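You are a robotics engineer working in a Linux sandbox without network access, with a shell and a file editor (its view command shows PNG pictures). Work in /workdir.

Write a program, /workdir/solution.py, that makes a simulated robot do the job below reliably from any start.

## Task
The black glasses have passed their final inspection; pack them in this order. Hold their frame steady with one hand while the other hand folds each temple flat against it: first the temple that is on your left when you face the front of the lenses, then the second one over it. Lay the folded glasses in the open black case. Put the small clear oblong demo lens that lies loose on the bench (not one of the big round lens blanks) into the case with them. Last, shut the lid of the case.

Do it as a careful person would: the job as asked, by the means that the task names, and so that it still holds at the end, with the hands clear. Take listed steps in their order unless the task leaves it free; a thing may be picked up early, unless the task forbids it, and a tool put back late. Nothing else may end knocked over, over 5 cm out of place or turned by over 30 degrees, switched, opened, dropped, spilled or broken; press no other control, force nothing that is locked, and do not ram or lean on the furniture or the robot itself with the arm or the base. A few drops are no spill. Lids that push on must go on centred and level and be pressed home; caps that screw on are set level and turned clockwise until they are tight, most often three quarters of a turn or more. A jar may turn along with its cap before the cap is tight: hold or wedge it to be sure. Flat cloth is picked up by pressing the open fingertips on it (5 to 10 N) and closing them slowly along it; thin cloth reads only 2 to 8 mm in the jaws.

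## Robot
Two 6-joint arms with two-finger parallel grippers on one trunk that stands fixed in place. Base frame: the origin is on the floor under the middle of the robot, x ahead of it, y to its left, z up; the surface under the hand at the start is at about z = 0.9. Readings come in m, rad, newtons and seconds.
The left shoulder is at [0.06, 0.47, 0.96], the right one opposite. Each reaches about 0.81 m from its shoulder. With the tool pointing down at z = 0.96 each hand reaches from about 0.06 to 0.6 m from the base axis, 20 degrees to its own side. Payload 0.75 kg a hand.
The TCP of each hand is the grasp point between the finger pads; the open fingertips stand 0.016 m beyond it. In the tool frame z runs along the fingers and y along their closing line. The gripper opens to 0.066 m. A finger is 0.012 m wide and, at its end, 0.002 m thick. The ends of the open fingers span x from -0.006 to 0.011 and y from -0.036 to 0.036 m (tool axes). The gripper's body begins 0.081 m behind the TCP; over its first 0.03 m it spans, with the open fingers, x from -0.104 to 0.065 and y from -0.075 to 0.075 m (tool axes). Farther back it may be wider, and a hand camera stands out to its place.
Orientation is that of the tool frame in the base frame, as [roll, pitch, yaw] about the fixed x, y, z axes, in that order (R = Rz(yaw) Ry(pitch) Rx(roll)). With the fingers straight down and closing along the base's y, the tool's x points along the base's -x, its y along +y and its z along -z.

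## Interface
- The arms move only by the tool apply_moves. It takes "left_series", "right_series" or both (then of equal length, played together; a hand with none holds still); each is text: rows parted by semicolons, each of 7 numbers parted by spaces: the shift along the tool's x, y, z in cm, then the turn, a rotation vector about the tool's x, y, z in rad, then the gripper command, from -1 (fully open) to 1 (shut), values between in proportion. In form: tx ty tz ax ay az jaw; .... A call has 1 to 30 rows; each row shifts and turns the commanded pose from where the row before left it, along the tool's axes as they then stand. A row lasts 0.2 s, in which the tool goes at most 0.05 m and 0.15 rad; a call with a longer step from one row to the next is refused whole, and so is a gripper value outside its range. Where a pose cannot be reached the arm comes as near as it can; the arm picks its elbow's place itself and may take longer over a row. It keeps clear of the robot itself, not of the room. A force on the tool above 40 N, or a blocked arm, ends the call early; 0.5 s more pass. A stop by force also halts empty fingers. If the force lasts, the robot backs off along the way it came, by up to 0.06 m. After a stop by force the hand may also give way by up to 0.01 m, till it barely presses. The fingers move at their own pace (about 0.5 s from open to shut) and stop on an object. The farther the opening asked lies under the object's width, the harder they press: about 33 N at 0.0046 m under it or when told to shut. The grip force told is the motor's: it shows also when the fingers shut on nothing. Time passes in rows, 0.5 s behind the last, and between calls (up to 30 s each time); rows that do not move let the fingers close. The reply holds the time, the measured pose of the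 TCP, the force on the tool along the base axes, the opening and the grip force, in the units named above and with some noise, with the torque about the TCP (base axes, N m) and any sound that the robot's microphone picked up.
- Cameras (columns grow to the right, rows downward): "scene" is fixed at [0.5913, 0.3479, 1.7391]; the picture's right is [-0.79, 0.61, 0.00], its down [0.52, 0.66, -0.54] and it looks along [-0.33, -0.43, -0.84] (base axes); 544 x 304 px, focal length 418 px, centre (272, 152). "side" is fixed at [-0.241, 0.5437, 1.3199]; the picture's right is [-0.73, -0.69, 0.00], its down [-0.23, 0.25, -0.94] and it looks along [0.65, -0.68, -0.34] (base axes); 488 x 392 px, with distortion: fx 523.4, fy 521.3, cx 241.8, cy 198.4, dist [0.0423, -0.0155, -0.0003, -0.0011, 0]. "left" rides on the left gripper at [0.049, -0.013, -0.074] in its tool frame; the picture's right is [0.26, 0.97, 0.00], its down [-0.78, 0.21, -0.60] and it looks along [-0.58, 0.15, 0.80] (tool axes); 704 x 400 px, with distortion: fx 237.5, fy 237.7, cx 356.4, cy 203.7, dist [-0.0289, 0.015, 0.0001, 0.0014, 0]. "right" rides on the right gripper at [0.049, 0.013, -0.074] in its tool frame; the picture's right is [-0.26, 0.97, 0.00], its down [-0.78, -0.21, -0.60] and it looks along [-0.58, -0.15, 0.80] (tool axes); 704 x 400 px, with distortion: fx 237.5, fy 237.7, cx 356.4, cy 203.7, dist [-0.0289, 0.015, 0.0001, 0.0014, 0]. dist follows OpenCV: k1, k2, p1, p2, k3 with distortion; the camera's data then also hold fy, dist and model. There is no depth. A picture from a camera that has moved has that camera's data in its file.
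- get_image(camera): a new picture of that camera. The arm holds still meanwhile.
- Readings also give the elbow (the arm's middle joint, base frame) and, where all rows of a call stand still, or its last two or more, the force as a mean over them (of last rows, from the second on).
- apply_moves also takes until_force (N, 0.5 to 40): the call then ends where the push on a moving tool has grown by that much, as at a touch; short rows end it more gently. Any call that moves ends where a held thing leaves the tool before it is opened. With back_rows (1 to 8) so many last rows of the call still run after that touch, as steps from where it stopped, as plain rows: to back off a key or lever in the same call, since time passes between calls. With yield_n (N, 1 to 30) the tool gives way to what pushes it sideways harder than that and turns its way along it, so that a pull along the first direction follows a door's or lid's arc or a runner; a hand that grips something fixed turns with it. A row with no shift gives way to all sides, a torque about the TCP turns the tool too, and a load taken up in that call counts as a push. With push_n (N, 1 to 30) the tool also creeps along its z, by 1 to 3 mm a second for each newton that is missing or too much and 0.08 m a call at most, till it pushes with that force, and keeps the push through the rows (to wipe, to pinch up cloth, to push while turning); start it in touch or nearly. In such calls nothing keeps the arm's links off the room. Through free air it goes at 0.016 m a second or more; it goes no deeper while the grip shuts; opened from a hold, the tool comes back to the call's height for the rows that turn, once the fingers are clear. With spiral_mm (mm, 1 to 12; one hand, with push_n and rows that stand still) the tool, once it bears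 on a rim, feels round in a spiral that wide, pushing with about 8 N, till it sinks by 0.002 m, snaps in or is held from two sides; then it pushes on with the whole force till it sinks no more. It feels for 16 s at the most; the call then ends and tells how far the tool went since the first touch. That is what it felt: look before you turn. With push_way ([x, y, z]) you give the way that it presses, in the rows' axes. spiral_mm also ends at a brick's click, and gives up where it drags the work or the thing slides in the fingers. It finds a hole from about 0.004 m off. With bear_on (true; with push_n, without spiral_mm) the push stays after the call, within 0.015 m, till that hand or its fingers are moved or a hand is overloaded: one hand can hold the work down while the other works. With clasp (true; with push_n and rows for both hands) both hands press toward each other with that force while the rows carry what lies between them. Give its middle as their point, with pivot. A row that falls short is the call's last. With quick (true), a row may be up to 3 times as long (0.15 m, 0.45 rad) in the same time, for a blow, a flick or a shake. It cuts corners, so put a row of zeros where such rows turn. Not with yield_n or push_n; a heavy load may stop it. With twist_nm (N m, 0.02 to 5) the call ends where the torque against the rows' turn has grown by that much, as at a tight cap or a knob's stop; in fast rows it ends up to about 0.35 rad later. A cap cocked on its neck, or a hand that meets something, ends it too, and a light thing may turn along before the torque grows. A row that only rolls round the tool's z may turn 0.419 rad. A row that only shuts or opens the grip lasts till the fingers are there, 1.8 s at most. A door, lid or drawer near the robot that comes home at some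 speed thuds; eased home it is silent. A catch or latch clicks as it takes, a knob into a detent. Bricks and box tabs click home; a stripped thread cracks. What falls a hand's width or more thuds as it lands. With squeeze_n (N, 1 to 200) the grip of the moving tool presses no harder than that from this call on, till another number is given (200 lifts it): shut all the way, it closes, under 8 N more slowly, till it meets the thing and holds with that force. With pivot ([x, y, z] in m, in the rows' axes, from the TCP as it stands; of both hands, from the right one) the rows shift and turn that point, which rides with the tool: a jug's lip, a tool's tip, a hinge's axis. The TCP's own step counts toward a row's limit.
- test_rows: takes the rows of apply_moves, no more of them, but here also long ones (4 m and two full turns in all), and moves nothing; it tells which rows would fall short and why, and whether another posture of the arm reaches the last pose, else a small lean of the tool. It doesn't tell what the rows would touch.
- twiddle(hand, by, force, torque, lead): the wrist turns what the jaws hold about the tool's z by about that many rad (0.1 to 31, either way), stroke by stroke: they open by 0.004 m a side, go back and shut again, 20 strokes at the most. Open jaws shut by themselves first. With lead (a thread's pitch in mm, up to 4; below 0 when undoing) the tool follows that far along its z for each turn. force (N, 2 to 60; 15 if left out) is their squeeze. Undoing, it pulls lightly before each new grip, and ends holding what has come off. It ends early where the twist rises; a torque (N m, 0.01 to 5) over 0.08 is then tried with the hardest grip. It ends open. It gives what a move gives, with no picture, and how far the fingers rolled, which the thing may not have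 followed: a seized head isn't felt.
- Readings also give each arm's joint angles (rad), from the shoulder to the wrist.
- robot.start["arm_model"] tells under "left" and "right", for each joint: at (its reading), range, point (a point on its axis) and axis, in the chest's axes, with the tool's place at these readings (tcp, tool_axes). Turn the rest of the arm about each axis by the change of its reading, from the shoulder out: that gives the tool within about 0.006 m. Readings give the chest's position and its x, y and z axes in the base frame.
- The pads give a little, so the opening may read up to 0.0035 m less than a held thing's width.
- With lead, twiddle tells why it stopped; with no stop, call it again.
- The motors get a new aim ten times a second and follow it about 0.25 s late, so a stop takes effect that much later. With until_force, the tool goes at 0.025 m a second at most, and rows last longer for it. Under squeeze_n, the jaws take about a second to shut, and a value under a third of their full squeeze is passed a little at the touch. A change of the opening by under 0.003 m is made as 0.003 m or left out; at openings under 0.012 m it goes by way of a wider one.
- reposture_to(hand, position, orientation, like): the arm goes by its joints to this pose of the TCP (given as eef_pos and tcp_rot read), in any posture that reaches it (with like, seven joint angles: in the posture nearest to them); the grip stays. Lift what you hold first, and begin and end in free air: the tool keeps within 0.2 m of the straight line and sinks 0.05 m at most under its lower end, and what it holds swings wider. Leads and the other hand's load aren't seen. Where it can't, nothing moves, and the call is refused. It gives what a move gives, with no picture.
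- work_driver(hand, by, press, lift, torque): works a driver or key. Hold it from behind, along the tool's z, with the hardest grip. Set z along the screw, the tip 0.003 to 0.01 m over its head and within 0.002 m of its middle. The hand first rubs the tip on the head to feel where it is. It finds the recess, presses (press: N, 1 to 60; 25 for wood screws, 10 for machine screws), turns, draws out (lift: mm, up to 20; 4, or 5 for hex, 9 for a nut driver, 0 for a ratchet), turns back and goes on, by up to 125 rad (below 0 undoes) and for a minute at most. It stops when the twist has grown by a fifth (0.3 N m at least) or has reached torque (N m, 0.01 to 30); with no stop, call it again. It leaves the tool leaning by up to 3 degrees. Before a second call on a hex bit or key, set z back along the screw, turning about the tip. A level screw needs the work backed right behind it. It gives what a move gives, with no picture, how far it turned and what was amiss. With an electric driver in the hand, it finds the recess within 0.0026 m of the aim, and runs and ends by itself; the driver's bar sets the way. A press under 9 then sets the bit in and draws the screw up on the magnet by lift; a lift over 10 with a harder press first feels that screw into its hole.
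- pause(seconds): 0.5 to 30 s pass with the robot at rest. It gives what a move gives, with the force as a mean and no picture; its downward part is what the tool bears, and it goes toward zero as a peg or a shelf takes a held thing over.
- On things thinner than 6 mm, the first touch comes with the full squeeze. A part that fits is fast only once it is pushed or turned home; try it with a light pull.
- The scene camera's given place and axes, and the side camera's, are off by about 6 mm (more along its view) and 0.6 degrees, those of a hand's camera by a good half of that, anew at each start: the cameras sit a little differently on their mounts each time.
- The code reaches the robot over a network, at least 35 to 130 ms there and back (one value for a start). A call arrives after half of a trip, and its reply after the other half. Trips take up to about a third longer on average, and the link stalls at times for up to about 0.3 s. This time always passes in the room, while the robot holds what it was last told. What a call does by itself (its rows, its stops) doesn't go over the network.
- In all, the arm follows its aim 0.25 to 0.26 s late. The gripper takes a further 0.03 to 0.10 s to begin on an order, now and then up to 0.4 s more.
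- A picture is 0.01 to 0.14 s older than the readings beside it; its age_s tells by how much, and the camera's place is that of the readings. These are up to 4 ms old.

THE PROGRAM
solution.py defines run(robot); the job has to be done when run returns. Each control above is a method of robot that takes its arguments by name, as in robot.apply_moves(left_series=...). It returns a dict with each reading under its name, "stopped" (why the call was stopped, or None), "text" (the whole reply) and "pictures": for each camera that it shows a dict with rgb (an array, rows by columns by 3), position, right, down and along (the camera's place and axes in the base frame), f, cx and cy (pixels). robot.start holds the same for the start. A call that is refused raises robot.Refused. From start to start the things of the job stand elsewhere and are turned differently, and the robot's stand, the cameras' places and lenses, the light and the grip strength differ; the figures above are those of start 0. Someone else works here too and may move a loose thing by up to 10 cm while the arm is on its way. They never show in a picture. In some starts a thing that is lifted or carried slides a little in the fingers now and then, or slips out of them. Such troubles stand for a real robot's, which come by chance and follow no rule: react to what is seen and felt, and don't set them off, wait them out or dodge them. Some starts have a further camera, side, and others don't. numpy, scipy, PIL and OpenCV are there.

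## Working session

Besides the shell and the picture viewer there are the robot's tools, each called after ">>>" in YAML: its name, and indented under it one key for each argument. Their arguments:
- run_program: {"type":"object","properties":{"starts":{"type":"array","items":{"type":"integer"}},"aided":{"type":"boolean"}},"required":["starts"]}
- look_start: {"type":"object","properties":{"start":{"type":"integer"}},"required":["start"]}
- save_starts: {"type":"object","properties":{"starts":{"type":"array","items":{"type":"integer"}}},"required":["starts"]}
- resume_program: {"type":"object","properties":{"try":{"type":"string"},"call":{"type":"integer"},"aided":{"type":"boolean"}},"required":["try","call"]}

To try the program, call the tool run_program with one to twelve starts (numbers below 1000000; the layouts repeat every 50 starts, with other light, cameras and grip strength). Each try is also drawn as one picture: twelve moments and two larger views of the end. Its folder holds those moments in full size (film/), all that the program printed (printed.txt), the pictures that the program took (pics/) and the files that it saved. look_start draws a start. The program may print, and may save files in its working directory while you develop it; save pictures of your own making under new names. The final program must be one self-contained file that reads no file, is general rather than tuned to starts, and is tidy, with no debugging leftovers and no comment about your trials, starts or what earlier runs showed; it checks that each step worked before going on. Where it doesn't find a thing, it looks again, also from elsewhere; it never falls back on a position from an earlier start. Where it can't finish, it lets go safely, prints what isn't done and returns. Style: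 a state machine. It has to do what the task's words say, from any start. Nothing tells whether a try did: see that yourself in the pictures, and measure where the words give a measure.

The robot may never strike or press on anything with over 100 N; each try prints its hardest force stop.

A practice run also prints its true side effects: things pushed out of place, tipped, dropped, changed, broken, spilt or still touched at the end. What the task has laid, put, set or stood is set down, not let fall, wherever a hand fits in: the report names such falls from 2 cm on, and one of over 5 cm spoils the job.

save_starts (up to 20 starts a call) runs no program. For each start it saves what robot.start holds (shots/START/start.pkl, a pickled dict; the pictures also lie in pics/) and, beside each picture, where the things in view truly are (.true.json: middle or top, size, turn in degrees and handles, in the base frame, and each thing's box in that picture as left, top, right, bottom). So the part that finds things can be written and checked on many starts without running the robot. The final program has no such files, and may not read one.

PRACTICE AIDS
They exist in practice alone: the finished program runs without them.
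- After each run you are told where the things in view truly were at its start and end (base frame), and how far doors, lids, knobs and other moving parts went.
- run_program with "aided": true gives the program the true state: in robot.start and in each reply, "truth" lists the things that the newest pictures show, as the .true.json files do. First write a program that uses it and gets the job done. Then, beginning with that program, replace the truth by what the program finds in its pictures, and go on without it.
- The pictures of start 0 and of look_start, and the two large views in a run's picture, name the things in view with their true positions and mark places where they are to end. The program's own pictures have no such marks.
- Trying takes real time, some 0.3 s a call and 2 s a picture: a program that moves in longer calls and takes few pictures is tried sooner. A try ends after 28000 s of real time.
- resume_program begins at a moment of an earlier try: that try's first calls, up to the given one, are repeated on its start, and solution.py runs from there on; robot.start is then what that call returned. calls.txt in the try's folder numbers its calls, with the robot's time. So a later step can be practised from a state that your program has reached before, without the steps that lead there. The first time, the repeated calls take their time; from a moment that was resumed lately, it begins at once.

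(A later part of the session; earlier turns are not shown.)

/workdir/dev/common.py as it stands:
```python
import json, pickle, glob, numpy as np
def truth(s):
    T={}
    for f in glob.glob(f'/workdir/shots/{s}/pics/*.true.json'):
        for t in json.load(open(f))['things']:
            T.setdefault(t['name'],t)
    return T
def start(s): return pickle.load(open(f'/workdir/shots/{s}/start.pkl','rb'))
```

>>> run_program:
  starts: [0]
  aided: true

```text
start 0: the program ran to its end; ended at 10 s after 15 calls; force stops 0; side effects: none; picture: runs/003_start0/film.png
truly, at the start (base frame, m): glasses middle [0.298, -0.034, 0.918], turned -123.0 degrees; left temple middle [0.396, -0.014, 0.907], turned to 0.0 degrees (shut 0.0, open 89.0); right temple middle [0.32, -0.131, 0.907], turned to 0.0 degrees (shut 0.0, open 89.0); black glasses case top [0.423, 0.155, 0.903], turned 46.0 degrees; demo lens middle [0.364, -0.273, 0.902], turned -154.0 degrees; glasses case middle [0.422, 0.156, 0.915], turned 46.0 degrees; black case lid middle [0.368, 0.209, 0.946], turned to 138.0 degrees (shut 0.0, open 138.0); spray button middle [0.57, 0.064, 0.982], slid to -0.0 (shut 0.0, open 0.005); lens spray middle [0.57, 0.064, 0.938], turned -90.0 degrees; lens envelope middle [0.547, -0.12, 0.9], turned -92.0 degrees; lens envelope middle [0.548, -0.028, 0.9], turned -92.0 degrees; lid middle [0.656, 0.0, 1.037], turned -82.0 degrees; precision screwdriver middle [0.609, 0.022, 0.904], turned -29.0 degrees; rinse bottle middle [0.656, 0.0, 0.97], turned -82.0 degrees
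truly, at the end (base frame, m): glasses middle [0.298, -0.034, 0.918], turned -123.0 degrees; left temple middle [0.396, -0.014, 0.907], turned to 0.0 degrees (shut 0.0, open 89.0); right temple middle [0.32, -0.131, 0.907], turned to 0.0 degrees (shut 0.0, open 89.0); black glasses case top [0.423, 0.155, 0.903], turned 46.0 degrees; demo lens middle [0.364, -0.273, 0.902], turned -154.0 degrees; glasses case middle [0.422, 0.156, 0.915], turned 46.0 degrees; black case lid middle [0.368, 0.209, 0.946], turned to 138.0 degrees (shut 0.0, open 138.0); lens envelope middle [0.547, -0.12, 0.9], turned -92.0 degrees; backing strip middle [0.634, -0.246, 0.9], turned -94.0 degrees; pliers handle middle [0.639, -0.245, 0.905], turned to 0.0 degrees (shut 0.0, open 30.0); pliers middle [0.633, -0.222, 0.905], turned -106.0 degrees; lens envelope middle [0.548, -0.028, 0.9], turned -92.0 degrees; spray button middle [0.57, 0.064, 0.982], slid to -0.0 (shut 0.0, open 0.005); lens cloth middle [0.362, -0.625, 0.901], its own corners [[0.35, -0.551, 0.903], [0.298, -0.665, 0.902], [0.373, -0.697, 0.903], [0.422, -0.584, 0.9]], 97% lying open; lens spray middle [0.57, 0.064, 0.938], turned -90.0 degrees; order card middle [0.541, -0.517, 1.148], turned -89.0 degrees
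truly, parts that move: left temple turns from 0 (shut) to 89 (open) degrees: 0 at the start, 0 to 0 on the way, 0 at the end; right temple turns from 0 (shut) to 89 (open) degrees: 0 at the start, 0 to 0 on the way, 0 at the end; black case lid turns from 0 (shut) to 138 (open) degrees: 138 at the start, 138 to 138 on the way, 138 at the end; spray button slides from 0 (shut) to 5 (open) mm: -0 at the start, -0 to -0 on the way, -0 at the end; pliers handle turns from 0 (shut) to 30 (open) degrees: 0 at the start, 0 to 0 on the way, 0 at the end
37]}, {'name': 'left temple', 'centre': [0.396, -0.014, 0.907], 'handles': [[0.404, -0.018, 0.904]], 'moves': 'turns', 'axis': [0.0, 0.0, -1.0], 'pivot': [0.339, 0.019, 0.905], 'now': 0.0, 'shut_open': [0.0, 89.0]}, {'name': 'right temple', 'centre': [0.32, -0.131, 0.907], 'handles': [[0.327, -0.137, 0.904]], 'moves': 'turns', 'axis': [0.0, 0.0, 1.0], 'pivot': [0.267, -0.094, 0.905], 'now': 0.0, 'shut_open': [0.0, 89.0]}, {'name': 'black glasses case', 'top': [0.423, 0.155, 0.903], 'size': [0.152, 0.058], 'yaw': 46.0}, {'name': 'demo lens', 'centre': [0.364, -0.273, 0.902], 'size': [0.052, 0.032, 0.005], 'yaw': -154.0, 'tilt': 0, 'foot_top_z': [0.9, 0.905]}, {'name': 'glasses case', 'centre': [0.422, 0.156, 0.915], 'size': [0.172, 0.073, 0.03], 'yaw': 46.0, 'tilt': 0, 'foot_top_z': [0.9, 0.93]}, {'name': 'black case lid', 'centre': [0.368, 0.209, 0.946], 'handles': [[0.355, 0.222, 0.974]], 'moves': 'turns', 'axis': [-0.7, -0.71, 0.0], 'pivot': [0.395, 0.183, 0.93], 'now': 138.0, 'shut_open': [0.0, 138.0]}, {'name': 'lens envelope', 'centre': [0.547, -0.12, 0.9], 'size': [0.091, 0.092, 0.0], 'yaw': -92.0, 'tilt': 0, 'foot_top_z': [0.9, 0.9]}, {'name': 'backing strip', 'centre': [0.634, -0.246, 0.9], 'size': [0.078, 0.21, 0.0], 'yaw':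 -94.0, 'tilt': 0, 'foot_top_z': [0.9, 0.9]}, {'name': 'pliers handle', 'centre': [0.639, -0.245, 0.905], 'moves': 'turns', 'axis': [0.0, 0.0, 1.0], 'pivot': [0.673, -0.245, 0.9], 'now': 0.0, 'shut_open': [0.0, 30.0]}, {'name': 'pliers', 'centre': [0.633, -0.222, 0.905], 'size': [0.041, 0.178, 0.009], 'yaw': -106.0, 'tilt': 0, 'foot_top_z': [0.9, 0.91]}, {'name': 'lens envelope', 'centre': [0.548, -0.028, 0.9], 'size': [0.091, 0.092, 0.0], 'yaw': -92.0, 'tilt': 0, 'foot_top_z': [0.9, 0.9]}, {'name': 'spray button', 'centre': [0.57, 0.064, 0.982], 'moves': 'slides', 'axis': [0.0, 0.0, -1.0], 'now': -0.0, 'shut_open': [0.0, 0.005]}, {'name': 'lens cloth', 'centre': [0.362, -0.625, 0.901], 'corners': [[0.422, -0.584, 0.9], [0.35, -0.551, 0.903], [0.298, -0.665, 0.902], [0.373, -0.697, 0.903]], 'top_z': 0.905, 'own_corners': [[0.35, -0.551, 0.903], [0.298, -0.665, 0.902], [0.373, -0.697, 0.903], [0.422, -0.584, 0.9]], 'lies_open': 0.97}, {'name': 'lens spray', 'centre': [0.57, 0.064, 0.938], 'size': [0.035, 0.035, 0.075], 'yaw': -90.0, 'tilt': 0, 'foot_top_z': [0.9, 0.975]}, {'name': 'order card', 'centre': [0.541, -0.517, 1.148], 'size': [0.19, 0.115, 0.001], 'yaw': -89.0, 'tilt': 1, 'foot_top_z': [1.145, 1.151]}], 'pictures': {}}
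```

```bash
cd /workdir; ls runs/003_start0 runs/003_start0/*/; cut -c1-400 runs/003_start0/printed.txt | head -50; cat runs/003_start0/calls.txt | cut -c1-200 | head -5
```

```text
runs/003_start0:
calls.txt
film
film.png
log.pkl
pics
printed.txt
solution.py

runs/003_start0/film/:
00_0s.png
01_0s.png
02_0s.png
03_7s.png
04_7s.png
05_7s.png
06_7s.png
07_7s.png
08_7s.png
09_10s.png
10_10s.png
11_10s.png

runs/003_start0/pics/:
000_left.json
000_left.png
000_right.json
000_right.png
000_scene.json
000_scene.png
000_side.json
000_side.png
002_right.json
002_right.png
004_right.json
004_right.png
006_right.json
006_right.png
008_right.json
008_right.png
011_right.json
011_right.png
013_right.json
013_right.png
015_right.json
015_right.png
dict_keys(['stopped', 'text', 'time_s', 'left_eef_pos', 'left_tcp_rot', 'left_force', 'left_wrist_torque', 'left_gripper_width', 'left_grasp_force', 'left_joint angles', 'left_elbow', 'right_eef_pos', 'right_tcp_rot', 'right_force', 'right_wrist_torque', 'right_gripper_width', 'right_grasp_force', 'right_joint angles', 'right_elbow', 'chest position', 'chest axes', 'truth', 'pictures', 'arm_model'
1.0409367084503174 0.9 err [ 0.0007  0.0033 -0.0064] [-1.2376  0.572   0.0974] [8.4, 15.9, 6.5] [] None
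  img 1.7998003959655762 dict_keys(['stopped', 'text', 'taken', 'truth', 'pictures']) None
0.6809909343719482 1.8 err [ 0.0006  0.003  -0.0076] [-1.123   0.572   0.0969] [8.8, 15.1, 7.3] [] None
  img 0.6855764389038086 dict_keys(['stopped', 'text', 'taken', 'truth', 'pictures']) None
1.0523138046264648 3.0 err [ 0.0012 -0.0008  0.0071] [ 0.6071 -0.286   0.0928] [1.0, 1.2, 5.8] [] None
  img 0.7215626239776611 dict_keys(['stopped', 'text', 'taken', 'truth', 'pictures']) None
1.1298725605010986 4.6 err [ 0.0013 -0.0005  0.0049] [ 0.5056 -0.239  -0.5147] [0.3, 0.5, 5.0] [] None
  img 0.6994712352752686 dict_keys(['stopped', 'text', 'taken', 'truth', 'pictures']) None
1.893554925918579 7.0 err [0.0003 0.0004 0.007 ] [ 0.7164 -0.5459  0.0012] [0.8, 0.8, 5.6] [] None
  img 0.8200509548187256 dict_keys(['stopped', 'text', 'taken', 'truth', 'pictures']) None
1.594390869140625 8.9 err [-0.0005  0.0029 -0.0043] [-0.3197  0.9743 -0.0885] [10.9, 9.4, 2.5] [] None
  img 0.7977097034454346 dict_keys(['stopped', 'text', 'taken', 'truth', 'pictures']) None
0.9989910125732422 9.9 err [-0.0002  0.0012  0.0064] [ 0.7779 -0.5171 -0.2023] [0.1, 1.2, 6.6] [] None
  img 0.7259869575500488 dict_keys(['stopped', 'text', 'taken', 'truth', 'pictures']) None
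time_s: 9.9
left_eef_pos: [0.3062, 0.1797, 1.1649]
left_tcp_rot: [3.133, -0.003, 3.14]
left_force: [-0.7, 2.0, -0.3]
left_wrist_torque: [-0.14, -0.03, -0.06]
left_gripper_width: 0.0659
left_grasp_force: 0.0
left_joint angles: [0.869, 0.161, 0.0, 1.005, -0.002, 1.984, 0.866]
left_elbow: [0.1291, 0.388, 1.2469]
right_eef_pos: [0.3298, -0.2688, 0.9564]
right_tcp_rot: [3.128, 0.009, 3.138]
right_force: [0.1, 1.2, 6.6]
right_wrist_torque: [-0.28, 0.19, 0.02]
right_gripper_width: 0.0659
right_grasp_force: 0.0
right_joint angles: [0.637, -0.024, 0.0, 1.953, 0.007, 1.197, 0.635]
right_elbow: [0.1021, -0.439, 1.2609]
right joints allow a turn about the tool's z of: [2.443, -3.665]
chest position: [-0.0001, -0.0001, 0.96]
chest axes: [[1.0, 0.0, 0.0], [0.0, 1.0, 0.0], [0.0, 0.0, 1.0]]
taken
{'stopped': None, 'text': 'right hand would fall short: row 2 (row 2: the arm is stretched; short by 0.294 m and 0.0 rad; no clear posture reaches the last pose from here)', 'right hand would fall short': 'row 2 (row 2: the arm is stretched; short by 0.294 m and 0.0 rad; no clear posture reaches the last pose from here)', 'truth': [{'name': 'glasses', 'centre': [0.298, -0.034, 0.918], 'size': [0.1
1 0.9 s apply_moves
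2 1.0 s get_image
3 1.8 s apply_moves
4 1.8 s get_image
5 3.0 s apply_moves
```

```bash
cd /workdir/runs/003_start0/pics; python3 -c "
import cv2,numpy as np
ims=[cv2.imread(f'{i:03d}_right.png') for i in (6,8,11,15)]
cv2.imwrite('/workdir/dev/m.png',np.vstack([np.hstack(ims[:2]),np.hstack(ims[2:])]))"
```

```text
(no output)
```

View /workdir/dev/m.png

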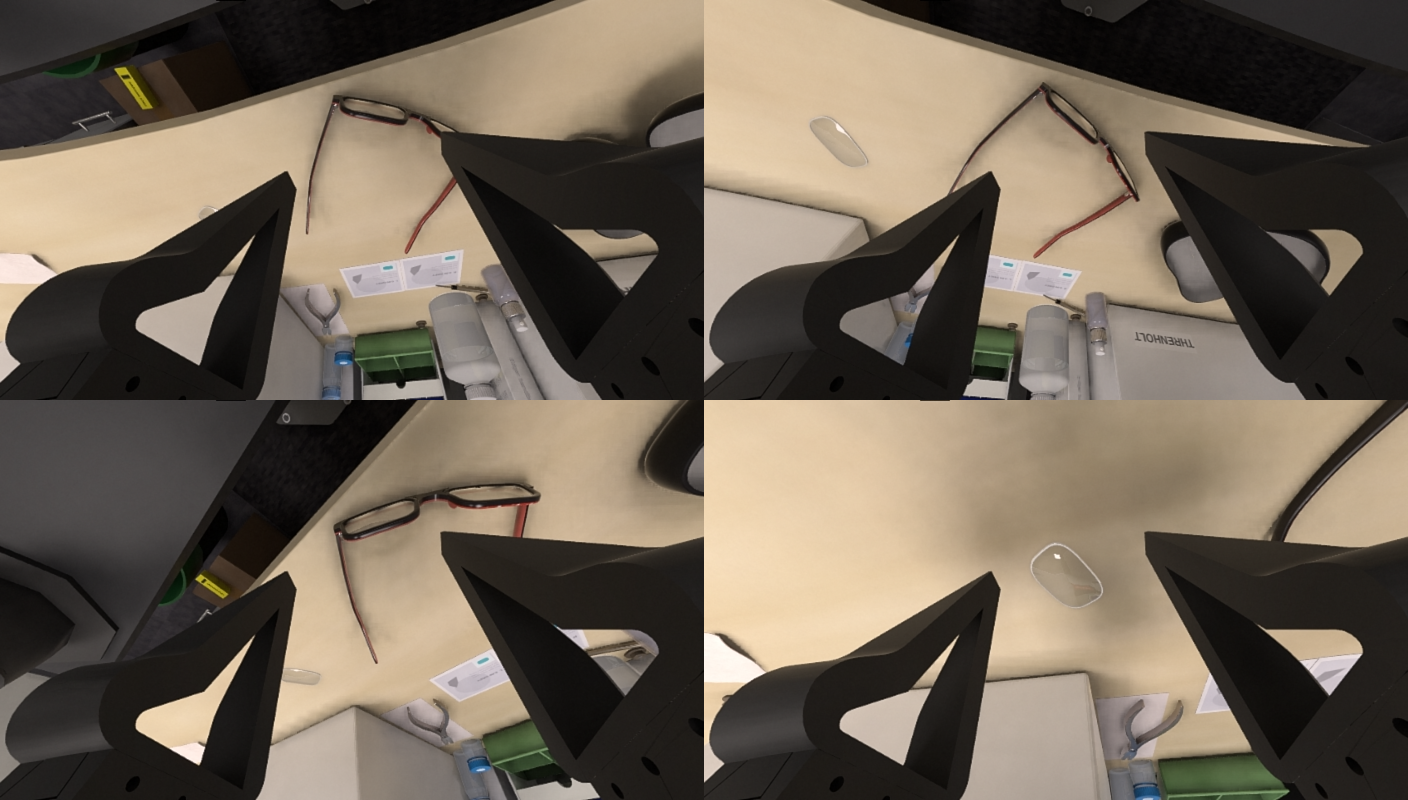

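```bash
cd /workdir/dev; cat > kin.py <<'EOF'
import numpy as np, pickle, time
from scipy.spatial.transform import Rotation as Ro
np.set_printoptions(precision=4,suppress=True,linewidth=200)
def rot(v): return Ro.from_rotvec(v).as_matrix()
def rvec(R): return Ro.from_matrix(R).as_rotvec()
def Rx(a): c,s=np.cos(a),np.sin(a); return np.array([[1,0,0],[0,c,-s],[0,s,c]])
def Ry(a): c,s=np.cos(a),np.sin(a); return np.array([[c,0,s],[0,1,0],[-s,0,c]])
def Rz(a): c,s=np.cos(a),np.sin(a); return np.array([[c,-s,0],[s,c,0],[0,0,1]])
def T(R,p): M=np.eye(4); M[:3,:3]=R; M[:3,3]=p; return M
def inv(M): return T(M[:3,:3].T,-M[:3,:3].T@M[:3,3])
rad=np.radians
DOWN=np.diag([-1.,1,-1])
SH={'left':np.array([.06,.47,.96]),'right':np.array([.06,-.47,.96])}
SG={'left':np.array([-1,1,1,-1,1,-1.]),'right':np.ones(6)}
L1=np.hypot(.3,.06);A1=np.arctan2(.06,.3);L2=.3;L3=.2
LIM=np.array([[-3.054,3.054],[-1.815,1.2217],[.0349,3.1067],[-3.054,3.054],[-1.8326,2.199],[-3.054,3.054]])
def fk(h,q,full=False):
    q=q*SG[h]
    R=Rz(q[0]);e=SH[h]+R@Ry(q[1]+A1)@[0,0,L1]
    R=R@Ry(q[1]+q[2]);w=e+R[:,2]*L2
    R=R@Rz(q[3])@Ry(q[4])@Rz(q[5])
    M=T(R,w+R[:,2]*L3)
    return (M,e,w) if full else M
def wrap(a): return (a+np.pi)%(2*np.pi)-np.pi
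def ik(h,M,near=None):
    w=M[:3,3]-M[:3,2]*L3-SH[h]; d=np.linalg.norm(w)
    if d>L1+L2-1e-4: return None
    q0=np.arctan2(w[1],w[0]); r=np.hypot(w[0],w[1])
    b=np.arctan2(r,w[2])-np.arccos((L1**2+d*d-L2**2)/(2*L1*d))
    f=np.arctan2(r-L1*np.sin(b),w[2]-L1*np.cos(b))
    W=(Rz(q0)@Ry(f)).T@M[:3,:3]
    q4=np.arccos(np.clip(W[2,2],-1,1));q3=np.arctan2(W[1,2],W[0,2]);q5=np.arctan2(W[2,1],-W[2,0])
    sols=[np.array([q0,b-A1,f-b+A1,q3,q4,q5])*SG[h],np.array([q0,b-A1,f-b+A1,wrap(q3+np.pi),-q4,wrap(q5+np.pi)])*SG[h]]
    if near is None: return sols[0]
    sols=[near+wrap(s-near) for s in sols]
    return min(sols,key=lambda s:np.abs(s-near).sum())
def inlim(q,m=0.08): return q is not None and np.all(q>LIM[:,0]+m) and np.all(q<LIM[:,1]-m)
def pose(r,h): return T(Ro.from_euler('xyz',r[h+'_tcp_rot']).as_matrix(),r[h+'_eef_pos'])
def joints(r,h): return np.array(r[h+'_joint angles'])[[0,1,3,4,5,6]]
def campose(c): 
    R=np.array([c['right'],c['down'],c['along']]).T
    u,_,v=np.linalg.svd(R); return T(u@v,c['position'])
def rows(path,jaw):
    out=[]
    for a,b in zip(path[:-1],path[1:]):
        D=inv(a)@b
        out.append('%.4f %.4f %.4f %.5f %.5f %.5f %.3f'%(*(D[:3,3]*100),*rvec(D[:3,:3]),jaw))
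    return out
def line(a,b,step=0.04,ang=0.12):
    v=rvec(a[:3,:3].T@b[:3,:3]); d=b[:3,3]-a[:3,3]
    n=int(max(1,np.ceil(np.linalg.norm(d)/step),np.ceil(np.linalg.norm(v)/ang)))
    return [T(a[:3,:3]@rot(v*i/n),a[:3,3]+d*i/n) for i in range(n+1)]
def jline(h,qa,qb,step=0.04,ang=0.12):
    n=1
    while True:
        P=[fk(h,qa+(qb-qa)*i/n) for i in range(n+1)]
        if all(np.linalg.norm(b[:3,3]-a[:3,3])<step and np.linalg.norm(rvec(a[:3,:3].T@b[:3,:3]))<ang for a,b in zip(P[:-1],P[1:])) and np.abs(qb-qa).max()/n<0.2: return P
        n+=1
EOF
python3 -c "
from common import *
from kin import *
for s in range(3):
  st=start(s)
  for h in SH:
    q=joints(st,h);M=pose(st,h);D=inv(M)@fk(h,q);print(h,D[:3,3],rvec(D[:3,:3]),ik(h,M)-q)
"
cat > probe2.py <<'EOF'
def run(robot):
    r=robot.start; log=[]; rng=np.random.default_rng(int(r['left_eef_pos'][0]*1e4))
    TT={t['name']:t for t in r['truth']}
    cmd={h:pose(r,h) for h in SH}; qc={h:ik(h,cmd[h]) for h in SH}
    HC={h:inv(pose(r,h))@campose(r['pictures'][h]) for h in SH}
    def go(h,M,jaw):
        q=ik(h,M); P=jline(h,qc[h],q); P[0]=cmd[h]
        R=rows(P,jaw)
        for i in range(0,len(R),30): r=robot.apply_moves(**{h+'_series':';'.join(R[i:i+30])})
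        cmd[h]=M;qc[h]=q
        if r['stopped']: print('STOP',r['stopped'])
        return r
    park={'left':T(DOWN,[.25,.42,1.15]),'right':T(DOWN,[.25,-.42,1.15])}
    g=np.array(TT['glasses']['centre']);a=rad(TT['glasses']['yaw']);g2=g+0.04*np.array([-np.sin(a),np.cos(a),0])
    c=np.array(TT['glasses case']['centre'])*.5+.5*np.array(TT['black case lid']['centre']);d=np.array(TT['demo lens']['centre'])
    xmax=TT['lens spray']['centre'][0]-0.13 if 'lens spray' in TT else .44
    for h,o,tg in [('right','left',[g2]*14+[g]*8+[d]*6),('left','right',[g2]*8+[g]*4+[c]*18)]:
        go(o,park[o],-1)
        for t in tg:
            for k in range(3000):
                R=rot(np.r_[rng.normal(0,.4,2),0])@Rz(rng.uniform(-2,2))@DOWN
                dist=rng.uniform(.13,.28); ray=np.array([rng.uniform(-.15,.15),-.45,1]);ray/=np.linalg.norm(ray)
                Rc=R@HC[h][:3,:3]; p=t-Rc@ray*dist-R@HC[h][:3,3]; M=T(R,p); q=ik(h,M)
                if not inlim(q,.2) or q[4]<.4 or q[2]<.5 or abs(q[3])>1.3 or R[2,2]>-.55: continue
                P=jline(h,qc[h],q)
                ok=True
                for X in P[1:]:
                    B=np.array([[0,0,.016,1],[-.104,0,-.1,1],[.065,0,-.08,1],[0,.075,-.08,1],[0,-.075,-.08,1],[0,0,-.25,1]])@X.T
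                    if B[:,2].min()<(.985 if X[1,3]>.05 else .955) or B[:,0].max()>xmax+.07 or (B[:,0].max()>xmax and B[:,1].min()<-.24): ok=False
                if ok: break
            else: print('none');continue
            jaw=rng.choice([-1,-1,0,1])
            r=go(h,M,jaw); im=robot.get_image(camera=h)
            log.append(dict(h=h,cmd=M,qc=qc[h].copy(),r={k:v for k,v in r.items() if k!='text'},pic=im['pictures'][h],jaw=jaw))
    pickle.dump(log,open('log.pkl','wb'))
EOF
cat kin.py probe2.py > ../solution.py
```

```text
left [-0.0001 -0.0006  0.0007] [-0.0001  0.0024  0.0014] [ 0.0002 -0.0022  0.0003 -0.0019  0.0002  0.0009]
right [0.0002 0.0009 0.0003] [-0.0014  0.0013 -0.0022] [-0.0006 -0.0019  0.0016 -0.002   0.0008  0.0008]
left [-0.     -0.0006  0.0003] [-0.0004  0.0012  0.0004] [-0.0003 -0.003   0.0035 -0.001  -0.0015 -0.0003]
right [-0.0007  0.0001  0.0004] [ 0.0001 -0.0008  0.0006] [ 0.0008 -0.001   0.0002  0.0008  0.0011  0.0006]
left [-0.0004  0.      0.0002] [-0.      0.0014 -0.0008] [ 0.0015 -0.0012  0.001  -0.0013 -0.0005  0.0002]
right [0.0001 0.0006 0.0007] [ 0.001   0.0018 -0.0024] [-0.0005 -0.0023  0.0008 -0.0012 -0.0002  0.0014]
```

>>> run_program:
  starts: [0,3,8]
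  aided: true

```text
start 0: the program ran to its end; ended at 237 s after 123 calls; force stops 0; side effects: none; picture: runs/004_start0/film.png
truly, at the start (base frame, m): glasses middle [0.298, -0.034, 0.918], turned -123.0 degrees; left temple middle [0.396, -0.014, 0.907], turned to 0.0 degrees (shut 0.0, open 89.0); right temple middle [0.32, -0.131, 0.907], turned to 0.0 degrees (shut 0.0, open 89.0); black glasses case top [0.423, 0.155, 0.903], turned 46.0 degrees; demo lens middle [0.364, -0.273, 0.902], turned -154.0 degrees; glasses case middle [0.422, 0.156, 0.915], turned 46.0 degrees; black case lid middle [0.368, 0.209, 0.946], turned to 138.0 degrees (shut 0.0, open 138.0); spray button middle [0.57, 0.064, 0.982], slid to -0.0 (shut 0.0, open 0.005); lens spray middle [0.57, 0.064, 0.938], turned -90.0 degrees; lens envelope middle [0.547, -0.12, 0.9], turned -92.0 degrees; lens envelope middle [0.548, -0.028, 0.9], turned -92.0 degrees; lid middle [0.656, 0.0, 1.037], turned -82.0 degrees; precision screwdriver middle [0.609, 0.022, 0.904], turned -29.0 degrees; rinse bottle middle [0.656, 0.0, 0.97], turned -82.0 degrees
truly, at the end (base frame, m): glasses middle [0.298, -0.034, 0.918], turned -123.0 degrees; left temple middle [0.396, -0.014, 0.907], turned to 0.0 degrees (shut 0.0, open 89.0); right temple middle [0.32, -0.131, 0.907], turned to 0.0 degrees (shut 0.0, open 89.0); black glasses case top [0.423, 0.155, 0.903], turned 46.0 degrees; demo lens middle [0.364, -0.273, 0.902], turned -154.0 degrees; glasses case middle [0.422, 0.156, 0.915], turned 46.0 degrees; black case lid middle [0.368, 0.209, 0.946], turned to 138.0 degrees (shut 0.0, open 138.0); spray button middle [0.57, 0.064, 0.982], slid to -0.0 (shut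 0.0, open 0.005); lens spray middle [0.57, 0.064, 0.938], turned -90.0 degrees; lens envelope middle [0.548, -0.028, 0.9], turned -92.0 degrees; order card middle [0.541, -0.517, 1.148], turned -89.0 degrees; precision screwdriver middle [0.609, 0.022, 0.904], turned -29.0 degrees; lens cloth middle [0.362, -0.625, 0.901], its own corners [[0.35, -0.551, 0.903], [0.298, -0.665, 0.902], [0.373, -0.697, 0.903], [0.422, -0.584, 0.9]], 97% lying open; lens envelope middle [0.547, -0.12, 0.9], turned -92.0 degrees; lid middle [0.656, 0.0, 1.037], turned -82.0 degrees; rinse bottle middle [0.656, 0.0, 0.97], turned -82.0 degrees
truly, parts that move: left temple turns from 0 (shut) to 89 (open) degrees: 0 at the start, 0 to 0 on the way, 0 at the end; right temple turns from 0 (shut) to 89 (open) degrees: 0 at the start, 0 to 0 on the way, 0 at the end; black case lid turns from 0 (shut) to 138 (open) degrees: 138 at the start, 138 to 138 on the way, 138 at the end; spray button slides from 0 (shut) to 5 (open) mm: -0 at the start, -0 to -0 on the way, -0 at the end; edger window slides from 0 (shut) to 200 (open) mm: -0 at the start, -0 to -0 on the way, -0 at the end; pliers handle turns from 0 (shut) to 30 (open) degrees: 0 at the start, 0 to 0 on the way, 0 at the end

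start 3: the program ran to its end; ended at 198 s after 119 calls; force stops 0; side effects: none; picture: runs/004_start3/film.png
truly, at the start (base frame, m): glasses middle [0.335, -0.118, 0.918], turned -91.0 degrees; left temple middle [0.407, -0.049, 0.907], turned to 0.0 degrees (shut 0.0, open 89.0); right temple middle [0.405, -0.189, 0.907], turned to 0.0 degrees (shut 0.0, open 89.0); black glasses case top [0.357, 0.168, 0.903], turned 47.0 degrees; demo lens middle [0.354, -0.31, 0.902], turned -144.0 degrees; glasses case middle [0.356, 0.169, 0.915], turned 47.0 degrees; black case lid middle [0.3, 0.221, 0.946], turned to 138.0 degrees (shut 0.0, open 138.0); spray button middle [0.57, 0.014, 0.982], slid to -0.0 (shut 0.0, open 0.005); lens spray middle [0.57, 0.014, 0.938], turned -90.0 degrees; lens envelope middle [0.548, -0.078, 0.9], turned -92.0 degrees; lens envelope middle [0.547, -0.17, 0.9], turned -92.0 degrees; lid middle [0.656, -0.05, 1.037], turned -82.0 degrees; precision screwdriver middle [0.609, -0.028, 0.904], turned -29.0 degrees
truly, at the end (base frame, m): glasses middle [0.335, -0.118, 0.918], turned -91.0 degrees; left temple middle [0.408, -0.05, 0.907], turned to -0.0 degrees (shut 0.0, open 89.0); right temple middle [0.405, -0.19, 0.907], turned to 0.0 degrees (shut 0.0, open 89.0); black glasses case top [0.357, 0.168, 0.903], turned 47.0 degrees; demo lens middle [0.354, -0.31, 0.902], turned -144.0 degrees; glasses case middle [0.356, 0.169, 0.915], turned 47.0 degrees; black case lid middle [0.3, 0.221, 0.946], turned to 138.0 degrees (shut 0.0, open 138.0); order card middle [0.541, -0.567, 1.148], turned -89.0 degrees; spray button middle [0.57, 0.014, 0.982], slid to -0.0 (shut 0.0, open 0.005); lens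 spray middle [0.57, 0.014, 0.938], turned -90.0 degrees; lens cloth middle [0.362, -0.675, 0.901], its own corners [[0.35, -0.601, 0.903], [0.298, -0.715, 0.902], [0.373, -0.747, 0.903], [0.422, -0.634, 0.9]], 97% lying open; paper towel middle [0.467, 0.54, 0.902], its own corners [[0.383, 0.653, 0.904], [0.374, 0.435, 0.901], [0.551, 0.427, 0.9], [0.56, 0.646, 0.9]], 100% lying open; lens envelope middle [0.548, -0.078, 0.9], turned -92.0 degrees; precision screwdriver middle [0.609, -0.028, 0.904], turned -29.0 degrees; used lens block middle [0.656, 0.006, 0.904], turned -90.0 degrees; used lens block middle [0.434, -0.705, 0.904], turned -90.0 degrees
truly, parts that move: left temple turns from 0 (shut) to 89 (open) degrees: 0 at the start, 0 to 0 on the way, -0 at the end; right temple turns from 0 (shut) to 89 (open) degrees: 0 at the start, 0 to 0 on the way, 0 at the end; black case lid turns from 0 (shut) to 138 (open) degrees: 138 at the start, 138 to 138 on the way, 138 at the end; spray button slides from 0 (shut) to 5 (open) mm: -0 at the start, -0 to -0 on the way, -0 at the end; edger window slides from 0 (shut) to 200 (open) mm: -0 at the start, -0 to -0 on the way, -0 at the end; pliers handle turns from 0 (shut) to 30 (open) degrees: 0 at the start, 0 to 0 on the way, 0 at the end

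start 8: the program ran to its end; ended at 199 s after 119 calls; force stops 0; side effects: none; picture: runs/004_start8/film.png
truly, at the start (base frame, m): glasses middle [0.331, -0.002, 0.918], turned -102.0 degrees; left temple middle [0.415, 0.051, 0.907], turned to 0.0 degrees (shut 0.0, open 89.0); right temple middle [0.386, -0.085, 0.907], turned to 0.0 degrees (shut 0.0, open 89.0); black glasses case top [0.389, 0.248, 0.903], turned 169.0 degrees; demo lens middle [0.383, -0.188, 0.902], turned -50.0 degrees; glasses case middle [0.389, 0.246, 0.915], turned 169.0 degrees; black case lid middle [0.374, 0.172, 0.946], turned to 138.0 degrees (shut 0.0, open 138.0); order card middle [0.541, -0.467, 1.148], turned -89.0 degrees; lens cloth middle [0.362, -0.575, 0.901], its own corners [[0.35, -0.501, 0.903], [0.298, -0.615, 0.902], [0.373, -0.647, 0.903], [0.423, -0.534, 0.9]], 97% lying open; used lens block middle [0.434, -0.605, 0.904], turned -90.0 degrees; spray button middle [0.57, 0.114, 0.982], slid to -0.0 (shut 0.0, open 0.005); lens spray middle [0.57, 0.114, 0.938], turned -90.0 degrees; lens envelope middle [0.548, 0.022, 0.9], turned -92.0 degrees; lid middle [0.656, 0.05, 1.037], turned -82.0 degrees; precision screwdriver middle [0.609, 0.072, 0.904], turned -29.0 degrees
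truly, at the end (base frame, m): glasses middle [0.331, -0.002, 0.918], turned -102.0 degrees; left temple middle [0.415, 0.051, 0.907], turned to 0.0 degrees (shut 0.0, open 89.0); right temple middle [0.386, -0.085, 0.907], turned to 0.0 degrees (shut 0.0, open 89.0); black glasses case top [0.389, 0.248, 0.903], turned 169.0 degrees; demo lens middle [0.383, -0.188, 0.902], turned -50.0 degrees; glasses case middle [0.389, 0.246, 0.915], turned 169.0 degrees; black case lid middle [0.374, 0.172, 0.946], turned to 138.0 degrees (shut 0.0, open 138.0); spray button middle [0.57, 0.114, 0.982], slid to -0.0 (shut 0.0, open 0.005); lens spray middle [0.57, 0.114, 0.938], turned -90.0 degrees; order card middle [0.541, -0.467, 1.148], turned -89.0 degrees; lens cloth middle [0.362, -0.575, 0.901], its own corners [[0.35, -0.501, 0.903], [0.298, -0.615, 0.902], [0.373, -0.647, 0.903], [0.423, -0.534, 0.9]], 97% lying open; lens envelope middle [0.548, 0.022, 0.9], turned -92.0 degrees; precision screwdriver middle [0.609, 0.072, 0.904], turned -29.0 degrees; lid middle [0.656, 0.05, 1.037], turned -82.0 degrees; used lens block middle [0.434, -0.605, 0.904], turned -90.0 degrees; lens envelope middle [0.547, -0.07, 0.9], turned -91.0 degrees
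truly, parts that move: left temple turns from 0 (shut) to 89 (open) degrees: 0 at the start, 0 to 0 on the way, 0 at the end; right temple turns from 0 (shut) to 89 (open) degrees: 0 at the start, 0 to 0 on the way, 0 at the end; black case lid turns from 0 (shut) to 138 (open) degrees: 138 at the start, 138 to 138 on the way, 138 at the end; spray button slides from 0 (shut) to 5 (open) mm: -0 at the start, -0 to -0 on the way, -0 at the end; pliers handle turns from 0 (shut) to 30 (open) degrees: 0 at the start, 0 to 0 on the way, 0 at the end; edger window slides from 0 (shut) to 200 (open) mm: -0 at the start, -0 to -0 on the way, -0 at the end
```

```bash
cd /workdir/dev; cat > sheet.py <<'EOF'
import cv2,numpy as np
def sheet(ims,cols,name='/workdir/dev/m.png',scale=1.0,labels=None,rgb=True):
    out=[]
    for k,i in enumerate(ims):
        i=np.ascontiguousarray(i[:,:,::-1] if rgb else i)
        if scale!=1: i=cv2.resize(i,None,fx=scale,fy=scale,interpolation=cv2.INTER_AREA if scale<1 else cv2.INTER_CUBIC)
        if labels is not None: cv2.putText(i,str(labels[k]),(3,14),0,.5,(0,255,255),1)
        out.append(i)
    H=max(i.shape[0] for i in out);W=max(i.shape[1] for i in out)
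    out=[np.pad(i,((0,H-i.shape[0]),(0,W-i.shape[1]),(0,0))) for i in out]
    while len(out)%cols: out.append(np.zeros_like(out[0]))
    cv2.imwrite(name,np.vstack([np.hstack(out[i:i+cols]) for i in range(0,len(out),cols)]))
EOF
python3 -c "
from sheet import *;from kin import *
L=pickle.load(open('../runs/004_start0/log.pkl','rb'))
print(len(L))
idx=list(range(0,len(L),2))[:30]
sheet([L[i]['pic']['rgb'] for i in idx],5,scale=.45,labels=idx)
for s in (0,3,8):
  L=pickle.load(open(f'../runs/004_start{s}/log.pkl','rb'))
  for h in SH:
    prev=None;E=[];D=[]
    for l in L:
        if l['h']!=h: continue
        q=ik(h,pose(l['r'],h),l['qc'])
        if prev is not None: E.append(q-l['qc']);D.append(l['qc']-prev)
        prev=l['qc']
    E=np.degrees(E);D=np.array(D)
    print(s,h)
    for j in range(6):
        a=E[D[:,j]>.06,j];b=E[D[:,j]<-.06,j]
        print('  j%d up %.2f+-%.2f down %.2f+-%.2f'%(j,a.mean(),a.std(),b.mean(),b.std()),end='')
    print()
"
```

```text
58
0 left
  j0 up -0.11+-0.09 down 0.17+-0.12  j1 up -0.58+-0.16 down 1.27+-0.39  j2 up -0.25+-0.23 down 0.60+-0.25  j3 up -0.20+-0.30 down 0.22+-0.24  j4 up -0.29+-0.21 down 0.26+-0.22  j5 up -0.31+-0.25 down 0.38+-0.24
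0 right
  j0 up -0.11+-0.13 down -0.04+-0.28  j1 up -0.73+-0.21 down 1.24+-0.48  j2 up -0.19+-0.34 down 0.69+-0.38  j3 up 0.16+-0.47 down 0.35+-0.19  j4 up -0.37+-0.25 down 0.33+-0.23  j5 up -0.34+-0.41 down 0.13+-0.55
3 left
  j0 up -0.13+-0.11 down 0.21+-0.15  j1 up -0.57+-0.28 down 1.20+-0.54  j2 up -0.64+-0.29 down 0.14+-0.37  j3 up -0.12+-0.23 down 0.45+-0.27  j4 up 0.03+-0.24 down 0.53+-0.31  j5 up -0.37+-0.28 down 0.25+-0.24
3 right
  j0 up -0.27+-0.09 down -0.02+-0.12  j1 up -0.62+-0.21 down 1.17+-0.37  j2 up -0.42+-0.23 down 0.69+-0.27  j3 up 0.14+-0.19 down 0.54+-0.18  j4 up -0.38+-0.26 down 0.20+-0.24  j5 up -0.47+-0.27 down 0.19+-0.29
8 left
  j0 up -0.19+-0.13 down 0.06+-0.16  j1 up -0.32+-0.22 down 1.44+-0.37  j2 up -0.61+-0.24 down 0.31+-0.37  j3 up -0.19+-0.30 down 0.24+-0.15  j4 up -0.23+-0.21 down 0.46+-0.23  j5 up -0.40+-0.14 down 0.34+-0.19
8 right
  j0 up -0.05+-0.15 down 0.33+-0.15  j1 up -0.22+-0.10 down 1.78+-0.40  j2 up -0.09+-0.27 down 0.91+-0.30  j3 up -1.08+-0.31 down -0.36+-0.19  j4 up -0.33+-0.20 down 0.19+-0.25  j5 up -0.11+-0.34 down 0.57+-0.26
```

View /workdir/dev/m.png

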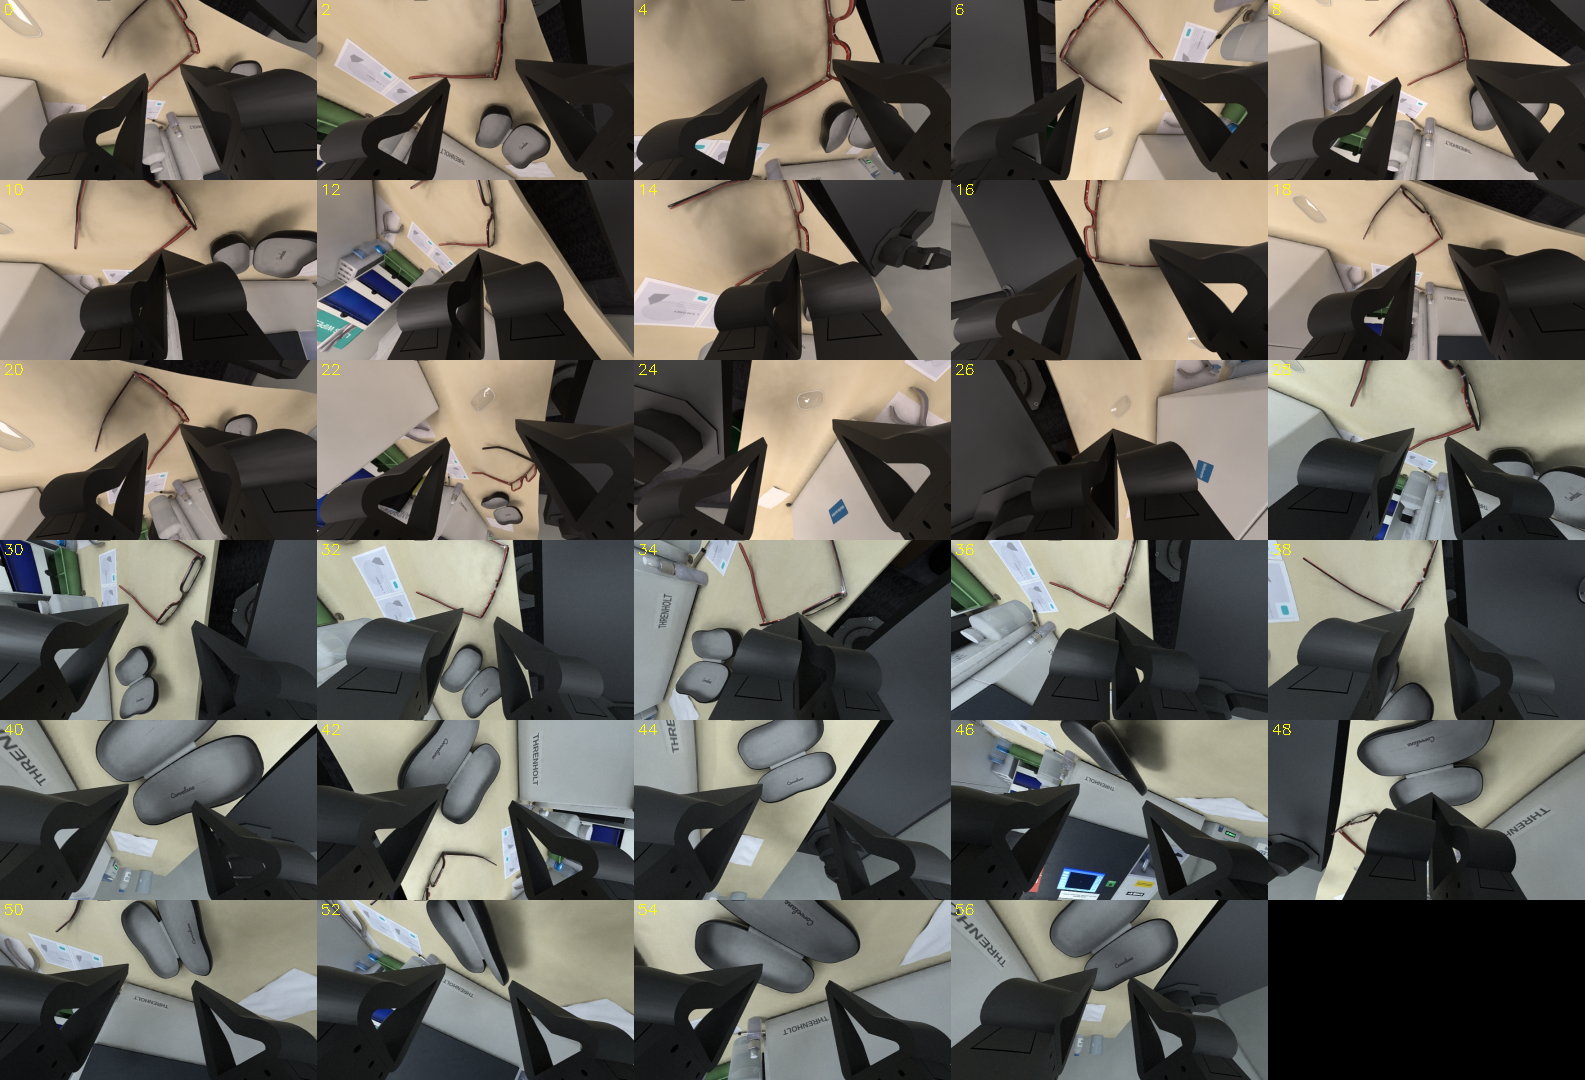

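```bash
cd /workdir/dev; cat > ba.py <<'EOF'
import sys,cv2
from kin import *
from scipy.optimize import least_squares
from scipy.sparse import lil_matrix, coo_matrix
import scipy.sparse as sp, scipy.sparse.linalg as spl
K=np.array([[237.5,0,356.4],[0,237.7,203.7],[0,0,1]]);DI=np.array([-0.0289,0.015,0.0001,0.0014,0])
def fingermask(L):
    out={}
    for h in SH:
        for j in set(l['jaw'] for l in L):
            I=[l['pic']['rgb'].max(2) for l in L if l['h']==h and l['jaw']==j]
            if not I: continue
            m=(np.max(I,0)<105).astype(np.uint8); m[:115]=0
            out[h,j]=cv2.dilate(m,np.ones((9,9),np.uint8))
    return out
def feats(rgb,mask):
    g=cv2.cvtColor(rgb,cv2.COLOR_RGB2GRAY); g=(255*(g/255.)**.7).astype(np.uint8)
    s=cv2.SIFT_create(contrastThreshold=0.012,enable_precise_upscale=True)
    k,d=s.detectAndCompute(g,(1-mask)*255)
    p=np.array([x.pt for x in k]); d=np.sqrt(d/d.sum(1,keepdims=True))
    return cv2.undistortPoints(p[:,None],K,DI)[:,0],d.astype(np.float32)
def tri(Ms,xs):
    A=np.zeros((3,3));b=np.zeros(3)
    for M,x in zip(Ms,xs):
        d=M[:3,:3]@np.r_[x,1];d/=np.linalg.norm(d);P=np.eye(3)-np.outer(d,d);A+=P;b+=P@M[:3,3]
    return np.linalg.solve(A+1e-9*np.eye(3),b)
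def hat(v):
    z=np.zeros(len(v));return np.stack([z,-v[:,2],v[:,1],v[:,2],z,-v[:,0],-v[:,1],v[:,0],z],1).reshape(-1,3,3)
def solve(M0,M,X,ci,pi,xy,iters,scale,sp_=.01,sr=.05):
    n=len(M);m=len(X)
    for it in range(iters):
        R=M[ci,:3,:3];d=X[pi]-M[ci,:3,3];c=np.einsum('nji,nj->ni',R,d);z=np.maximum(c[:,2],.02)
        r=(c[:,:2]/z[:,None]-xy)*237.5; e=np.linalg.norm(r,axis=1); w=np.sqrt(1/(1+(e/scale)**2))/.4
        Jc=np.zeros((len(z),2,3));Jc[:,0,0]=Jc[:,1,1]=1/z;Jc[:,:,2]=-c[:,:2]/z[:,None]**2
        JX=np.einsum('nab,ncb->nac',Jc,R)*237.5*w[:,None,None]; J=np.concatenate([-JX,JX@hat(d),JX],2)
        rr=np.repeat(np.arange(2*len(z)),9); cc=np.concatenate([ci[:,None]*6+np.arange(6),6*n+pi[:,None]*3+np.arange(3)],1); cc=np.repeat(cc,2,0).ravel()
        A=coo_matrix((J.ravel(),(rr,cc)),shape=(2*len(z),6*n+3*m)).tocsr()
        pw=np.r_[np.tile([1/sp_**2]*3+[1/sr**2]*3,n),np.ones(3*m)*1e1]
        pr=np.r_[np.concatenate([np.r_[a[:3,3]-b[:3,3],rvec(a[:3,:3]@b[:3,:3].T)] for a,b in zip(M,M0)]),np.zeros(3*m)]
        H=(A.T@A+sp.diags(pw)).tocsc(); g=A.T@(r*w[:,None]).ravel()+pw*pr
        dx=-spl.spsolve(H,g,permc_spec='MMD_AT_PLUS_A')
        for i in range(n): M[i,:3,3]+=dx[6*i:6*i+3];M[i,:3,:3]=rot(dx[6*i+3:6*i+6])@M[i,:3,:3]
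        X+=dx[6*n:].reshape(-1,3)
    return M,X,e
def main(path):
    L=pickle.load(open(path,'rb')); FM=fingermask(L)
    F=[feats(l['pic']['rgb'],FM[l['h'],l['jaw']]) for l in L]
    M0=np.array([campose(l['pic']) for l in L]); M=M0.copy()
    bf=cv2.BFMatcher(); pairs={}
    for i in range(len(L)):
        for j in range(i):
            mm=[(a.queryIdx,a.trainIdx) for a,b in bf.knnMatch(F[i][1],F[j][1],k=2) if a.distance<.8*b.distance]
            if len(mm)>=4: pairs[i,j]=np.array(mm)
    for stage,tol in enumerate([None,4,1.5]):
        par={}
        def find(a):
            while par.setdefault(a,a)!=a: par[a]=par[par[a]];a=par[a]
            return a
        for (i,j),mm in pairs.items():
            a=F[i][0][mm[:,0]];b=F[j][0][mm[:,1]]
            da=np.c_[a,np.ones(len(a))]@M[i,:3,:3].T;db=np.c_[b,np.ones(len(a))]@M[j,:3,:3].T
            da/=np.linalg.norm(da,axis=1)[:,None];db/=np.linalg.norm(db,axis=1)[:,None]
            t=M[j,:3,3]-M[i,:3,3];nn=np.cross(t,da);nn/=np.linalg.norm(nn,axis=1)[:,None]
            e=np.abs((nn*db).sum(1))*237
            if tol is None:
                k=e<40
                if k.sum()<14: continue
                E,inl=cv2.findEssentialMat(a[k],b[k],np.eye(3),cv2.RANSAC,.999,1./237)
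                if inl is None or inl.sum()<13: continue
                good=mm[k][inl.ravel()>0]
            else:
                good=mm[e<tol]
                if len(good)<4: continue
            for x,y in good: par[find((i,x))]=find((j,y))
        tr={}
        for a in list(par): tr.setdefault(find(a),[]).append(a)
        X=[];ci=[];pi=[];xy=[];desc=[]
        for t in tr.values():
            if len(t)<3 or len(set(a for a,_ in t))<len(t)*.8: continue
            x=tri([M[a] for a,_ in t],[F[a][0][b] for a,b in t])
            cs=np.array([inv(M[a])[:3]@np.r_[x,1] for a,_ in t])
            if cs[:,2].min()<.05 or cs[:,2].max()>2.5: continue
            er=np.linalg.norm(cs[:,:2]/cs[:,2:]-[F[a][0][b] for a,b in t],axis=1)*237
            if np.median(er)>(40 if tol is None else 3*tol): continue
            for a,b in t: ci.append(a);pi.append(len(X));xy.append(F[a][0][b]);desc.append(F[a][1][b])
            X.append(x)
        X=np.array(X);ci=np.array(ci);pi=np.array(pi);xy=np.array(xy)
        for sc in ([20,6,2,1] if tol is None else [2,.7]): M,X,e=solve(M0,M,X,ci,pi,xy,5,sc)
        print(stage,len(X),len(e),np.median(e),(e<1).mean(),flush=True)
    cnt=np.bincount(ci[e<1],minlength=len(L)); print(cnt)
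    pickle.dump(dict(M=M,M0=M0,X=X,ci=ci,pi=pi,xy=xy,e=e,cnt=cnt,desc=np.array(desc)),open(path.replace('log.pkl','ba.pkl'),'wb'))
if __name__=='__main__': main(sys.argv[1])
EOF
export OMP_NUM_THREADS=1; time (for s in 0 3 8; do python3 ba.py ../runs/004_start$s/log.pkl; done)
```

```text
0 391 1662 0.38104929641178353 0.7725631768953068
1 494 2190 0.38240771145563934 0.7278538812785388
2 515 2356 0.3350572040811027 0.7971137521222411
[47 16 38  8  8 78 16 15 60 64 26 42 82 19 18 11  0 36 60 50 43 64 27 39  7 26 31 20 29  1 53  4 32 14 53 34 51  0  0 34 39 19 53 14 34 12 18 49 56 33 29 24 26 53 41 61 39 22]
0 398 1683 0.4127105904495473 0.7712418300653595
1 521 2384 0.4280738503032889 0.6958892617449665
2 529 2383 0.37704791257372705 0.7771716323961393
[43 30 38 27 19 21 50 20 29 12 12 32 31  0 34 16 36 28 25 29  2 24 30 12 23  2  5 33 73 16  0 54 78 43 50  9 61 85  3 40 24 51 41 66 44 70 10 49 26 30 19 52 43 13 33 32 42 32]
0 497 2212 0.4301720628551495 0.7400542495479204
1 684 3193 0.487671062595535 0.6586282492953336
2 673 3110 0.40750270854715887 0.7569131832797428
[30 49 85 21 17 27 82 52 22 11 21 64 77 83 54 24 40 48 37 95 40 63 49 12 10 19 44  5 28 90 36 30 66 16 40 52 41 25 39  9 24 42 26 37 31 30 52 38 55 48 30 33 43 24 55 61 41 31]
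real	0m40.740s
user	0m46.506s
sys	0m2.833s
```

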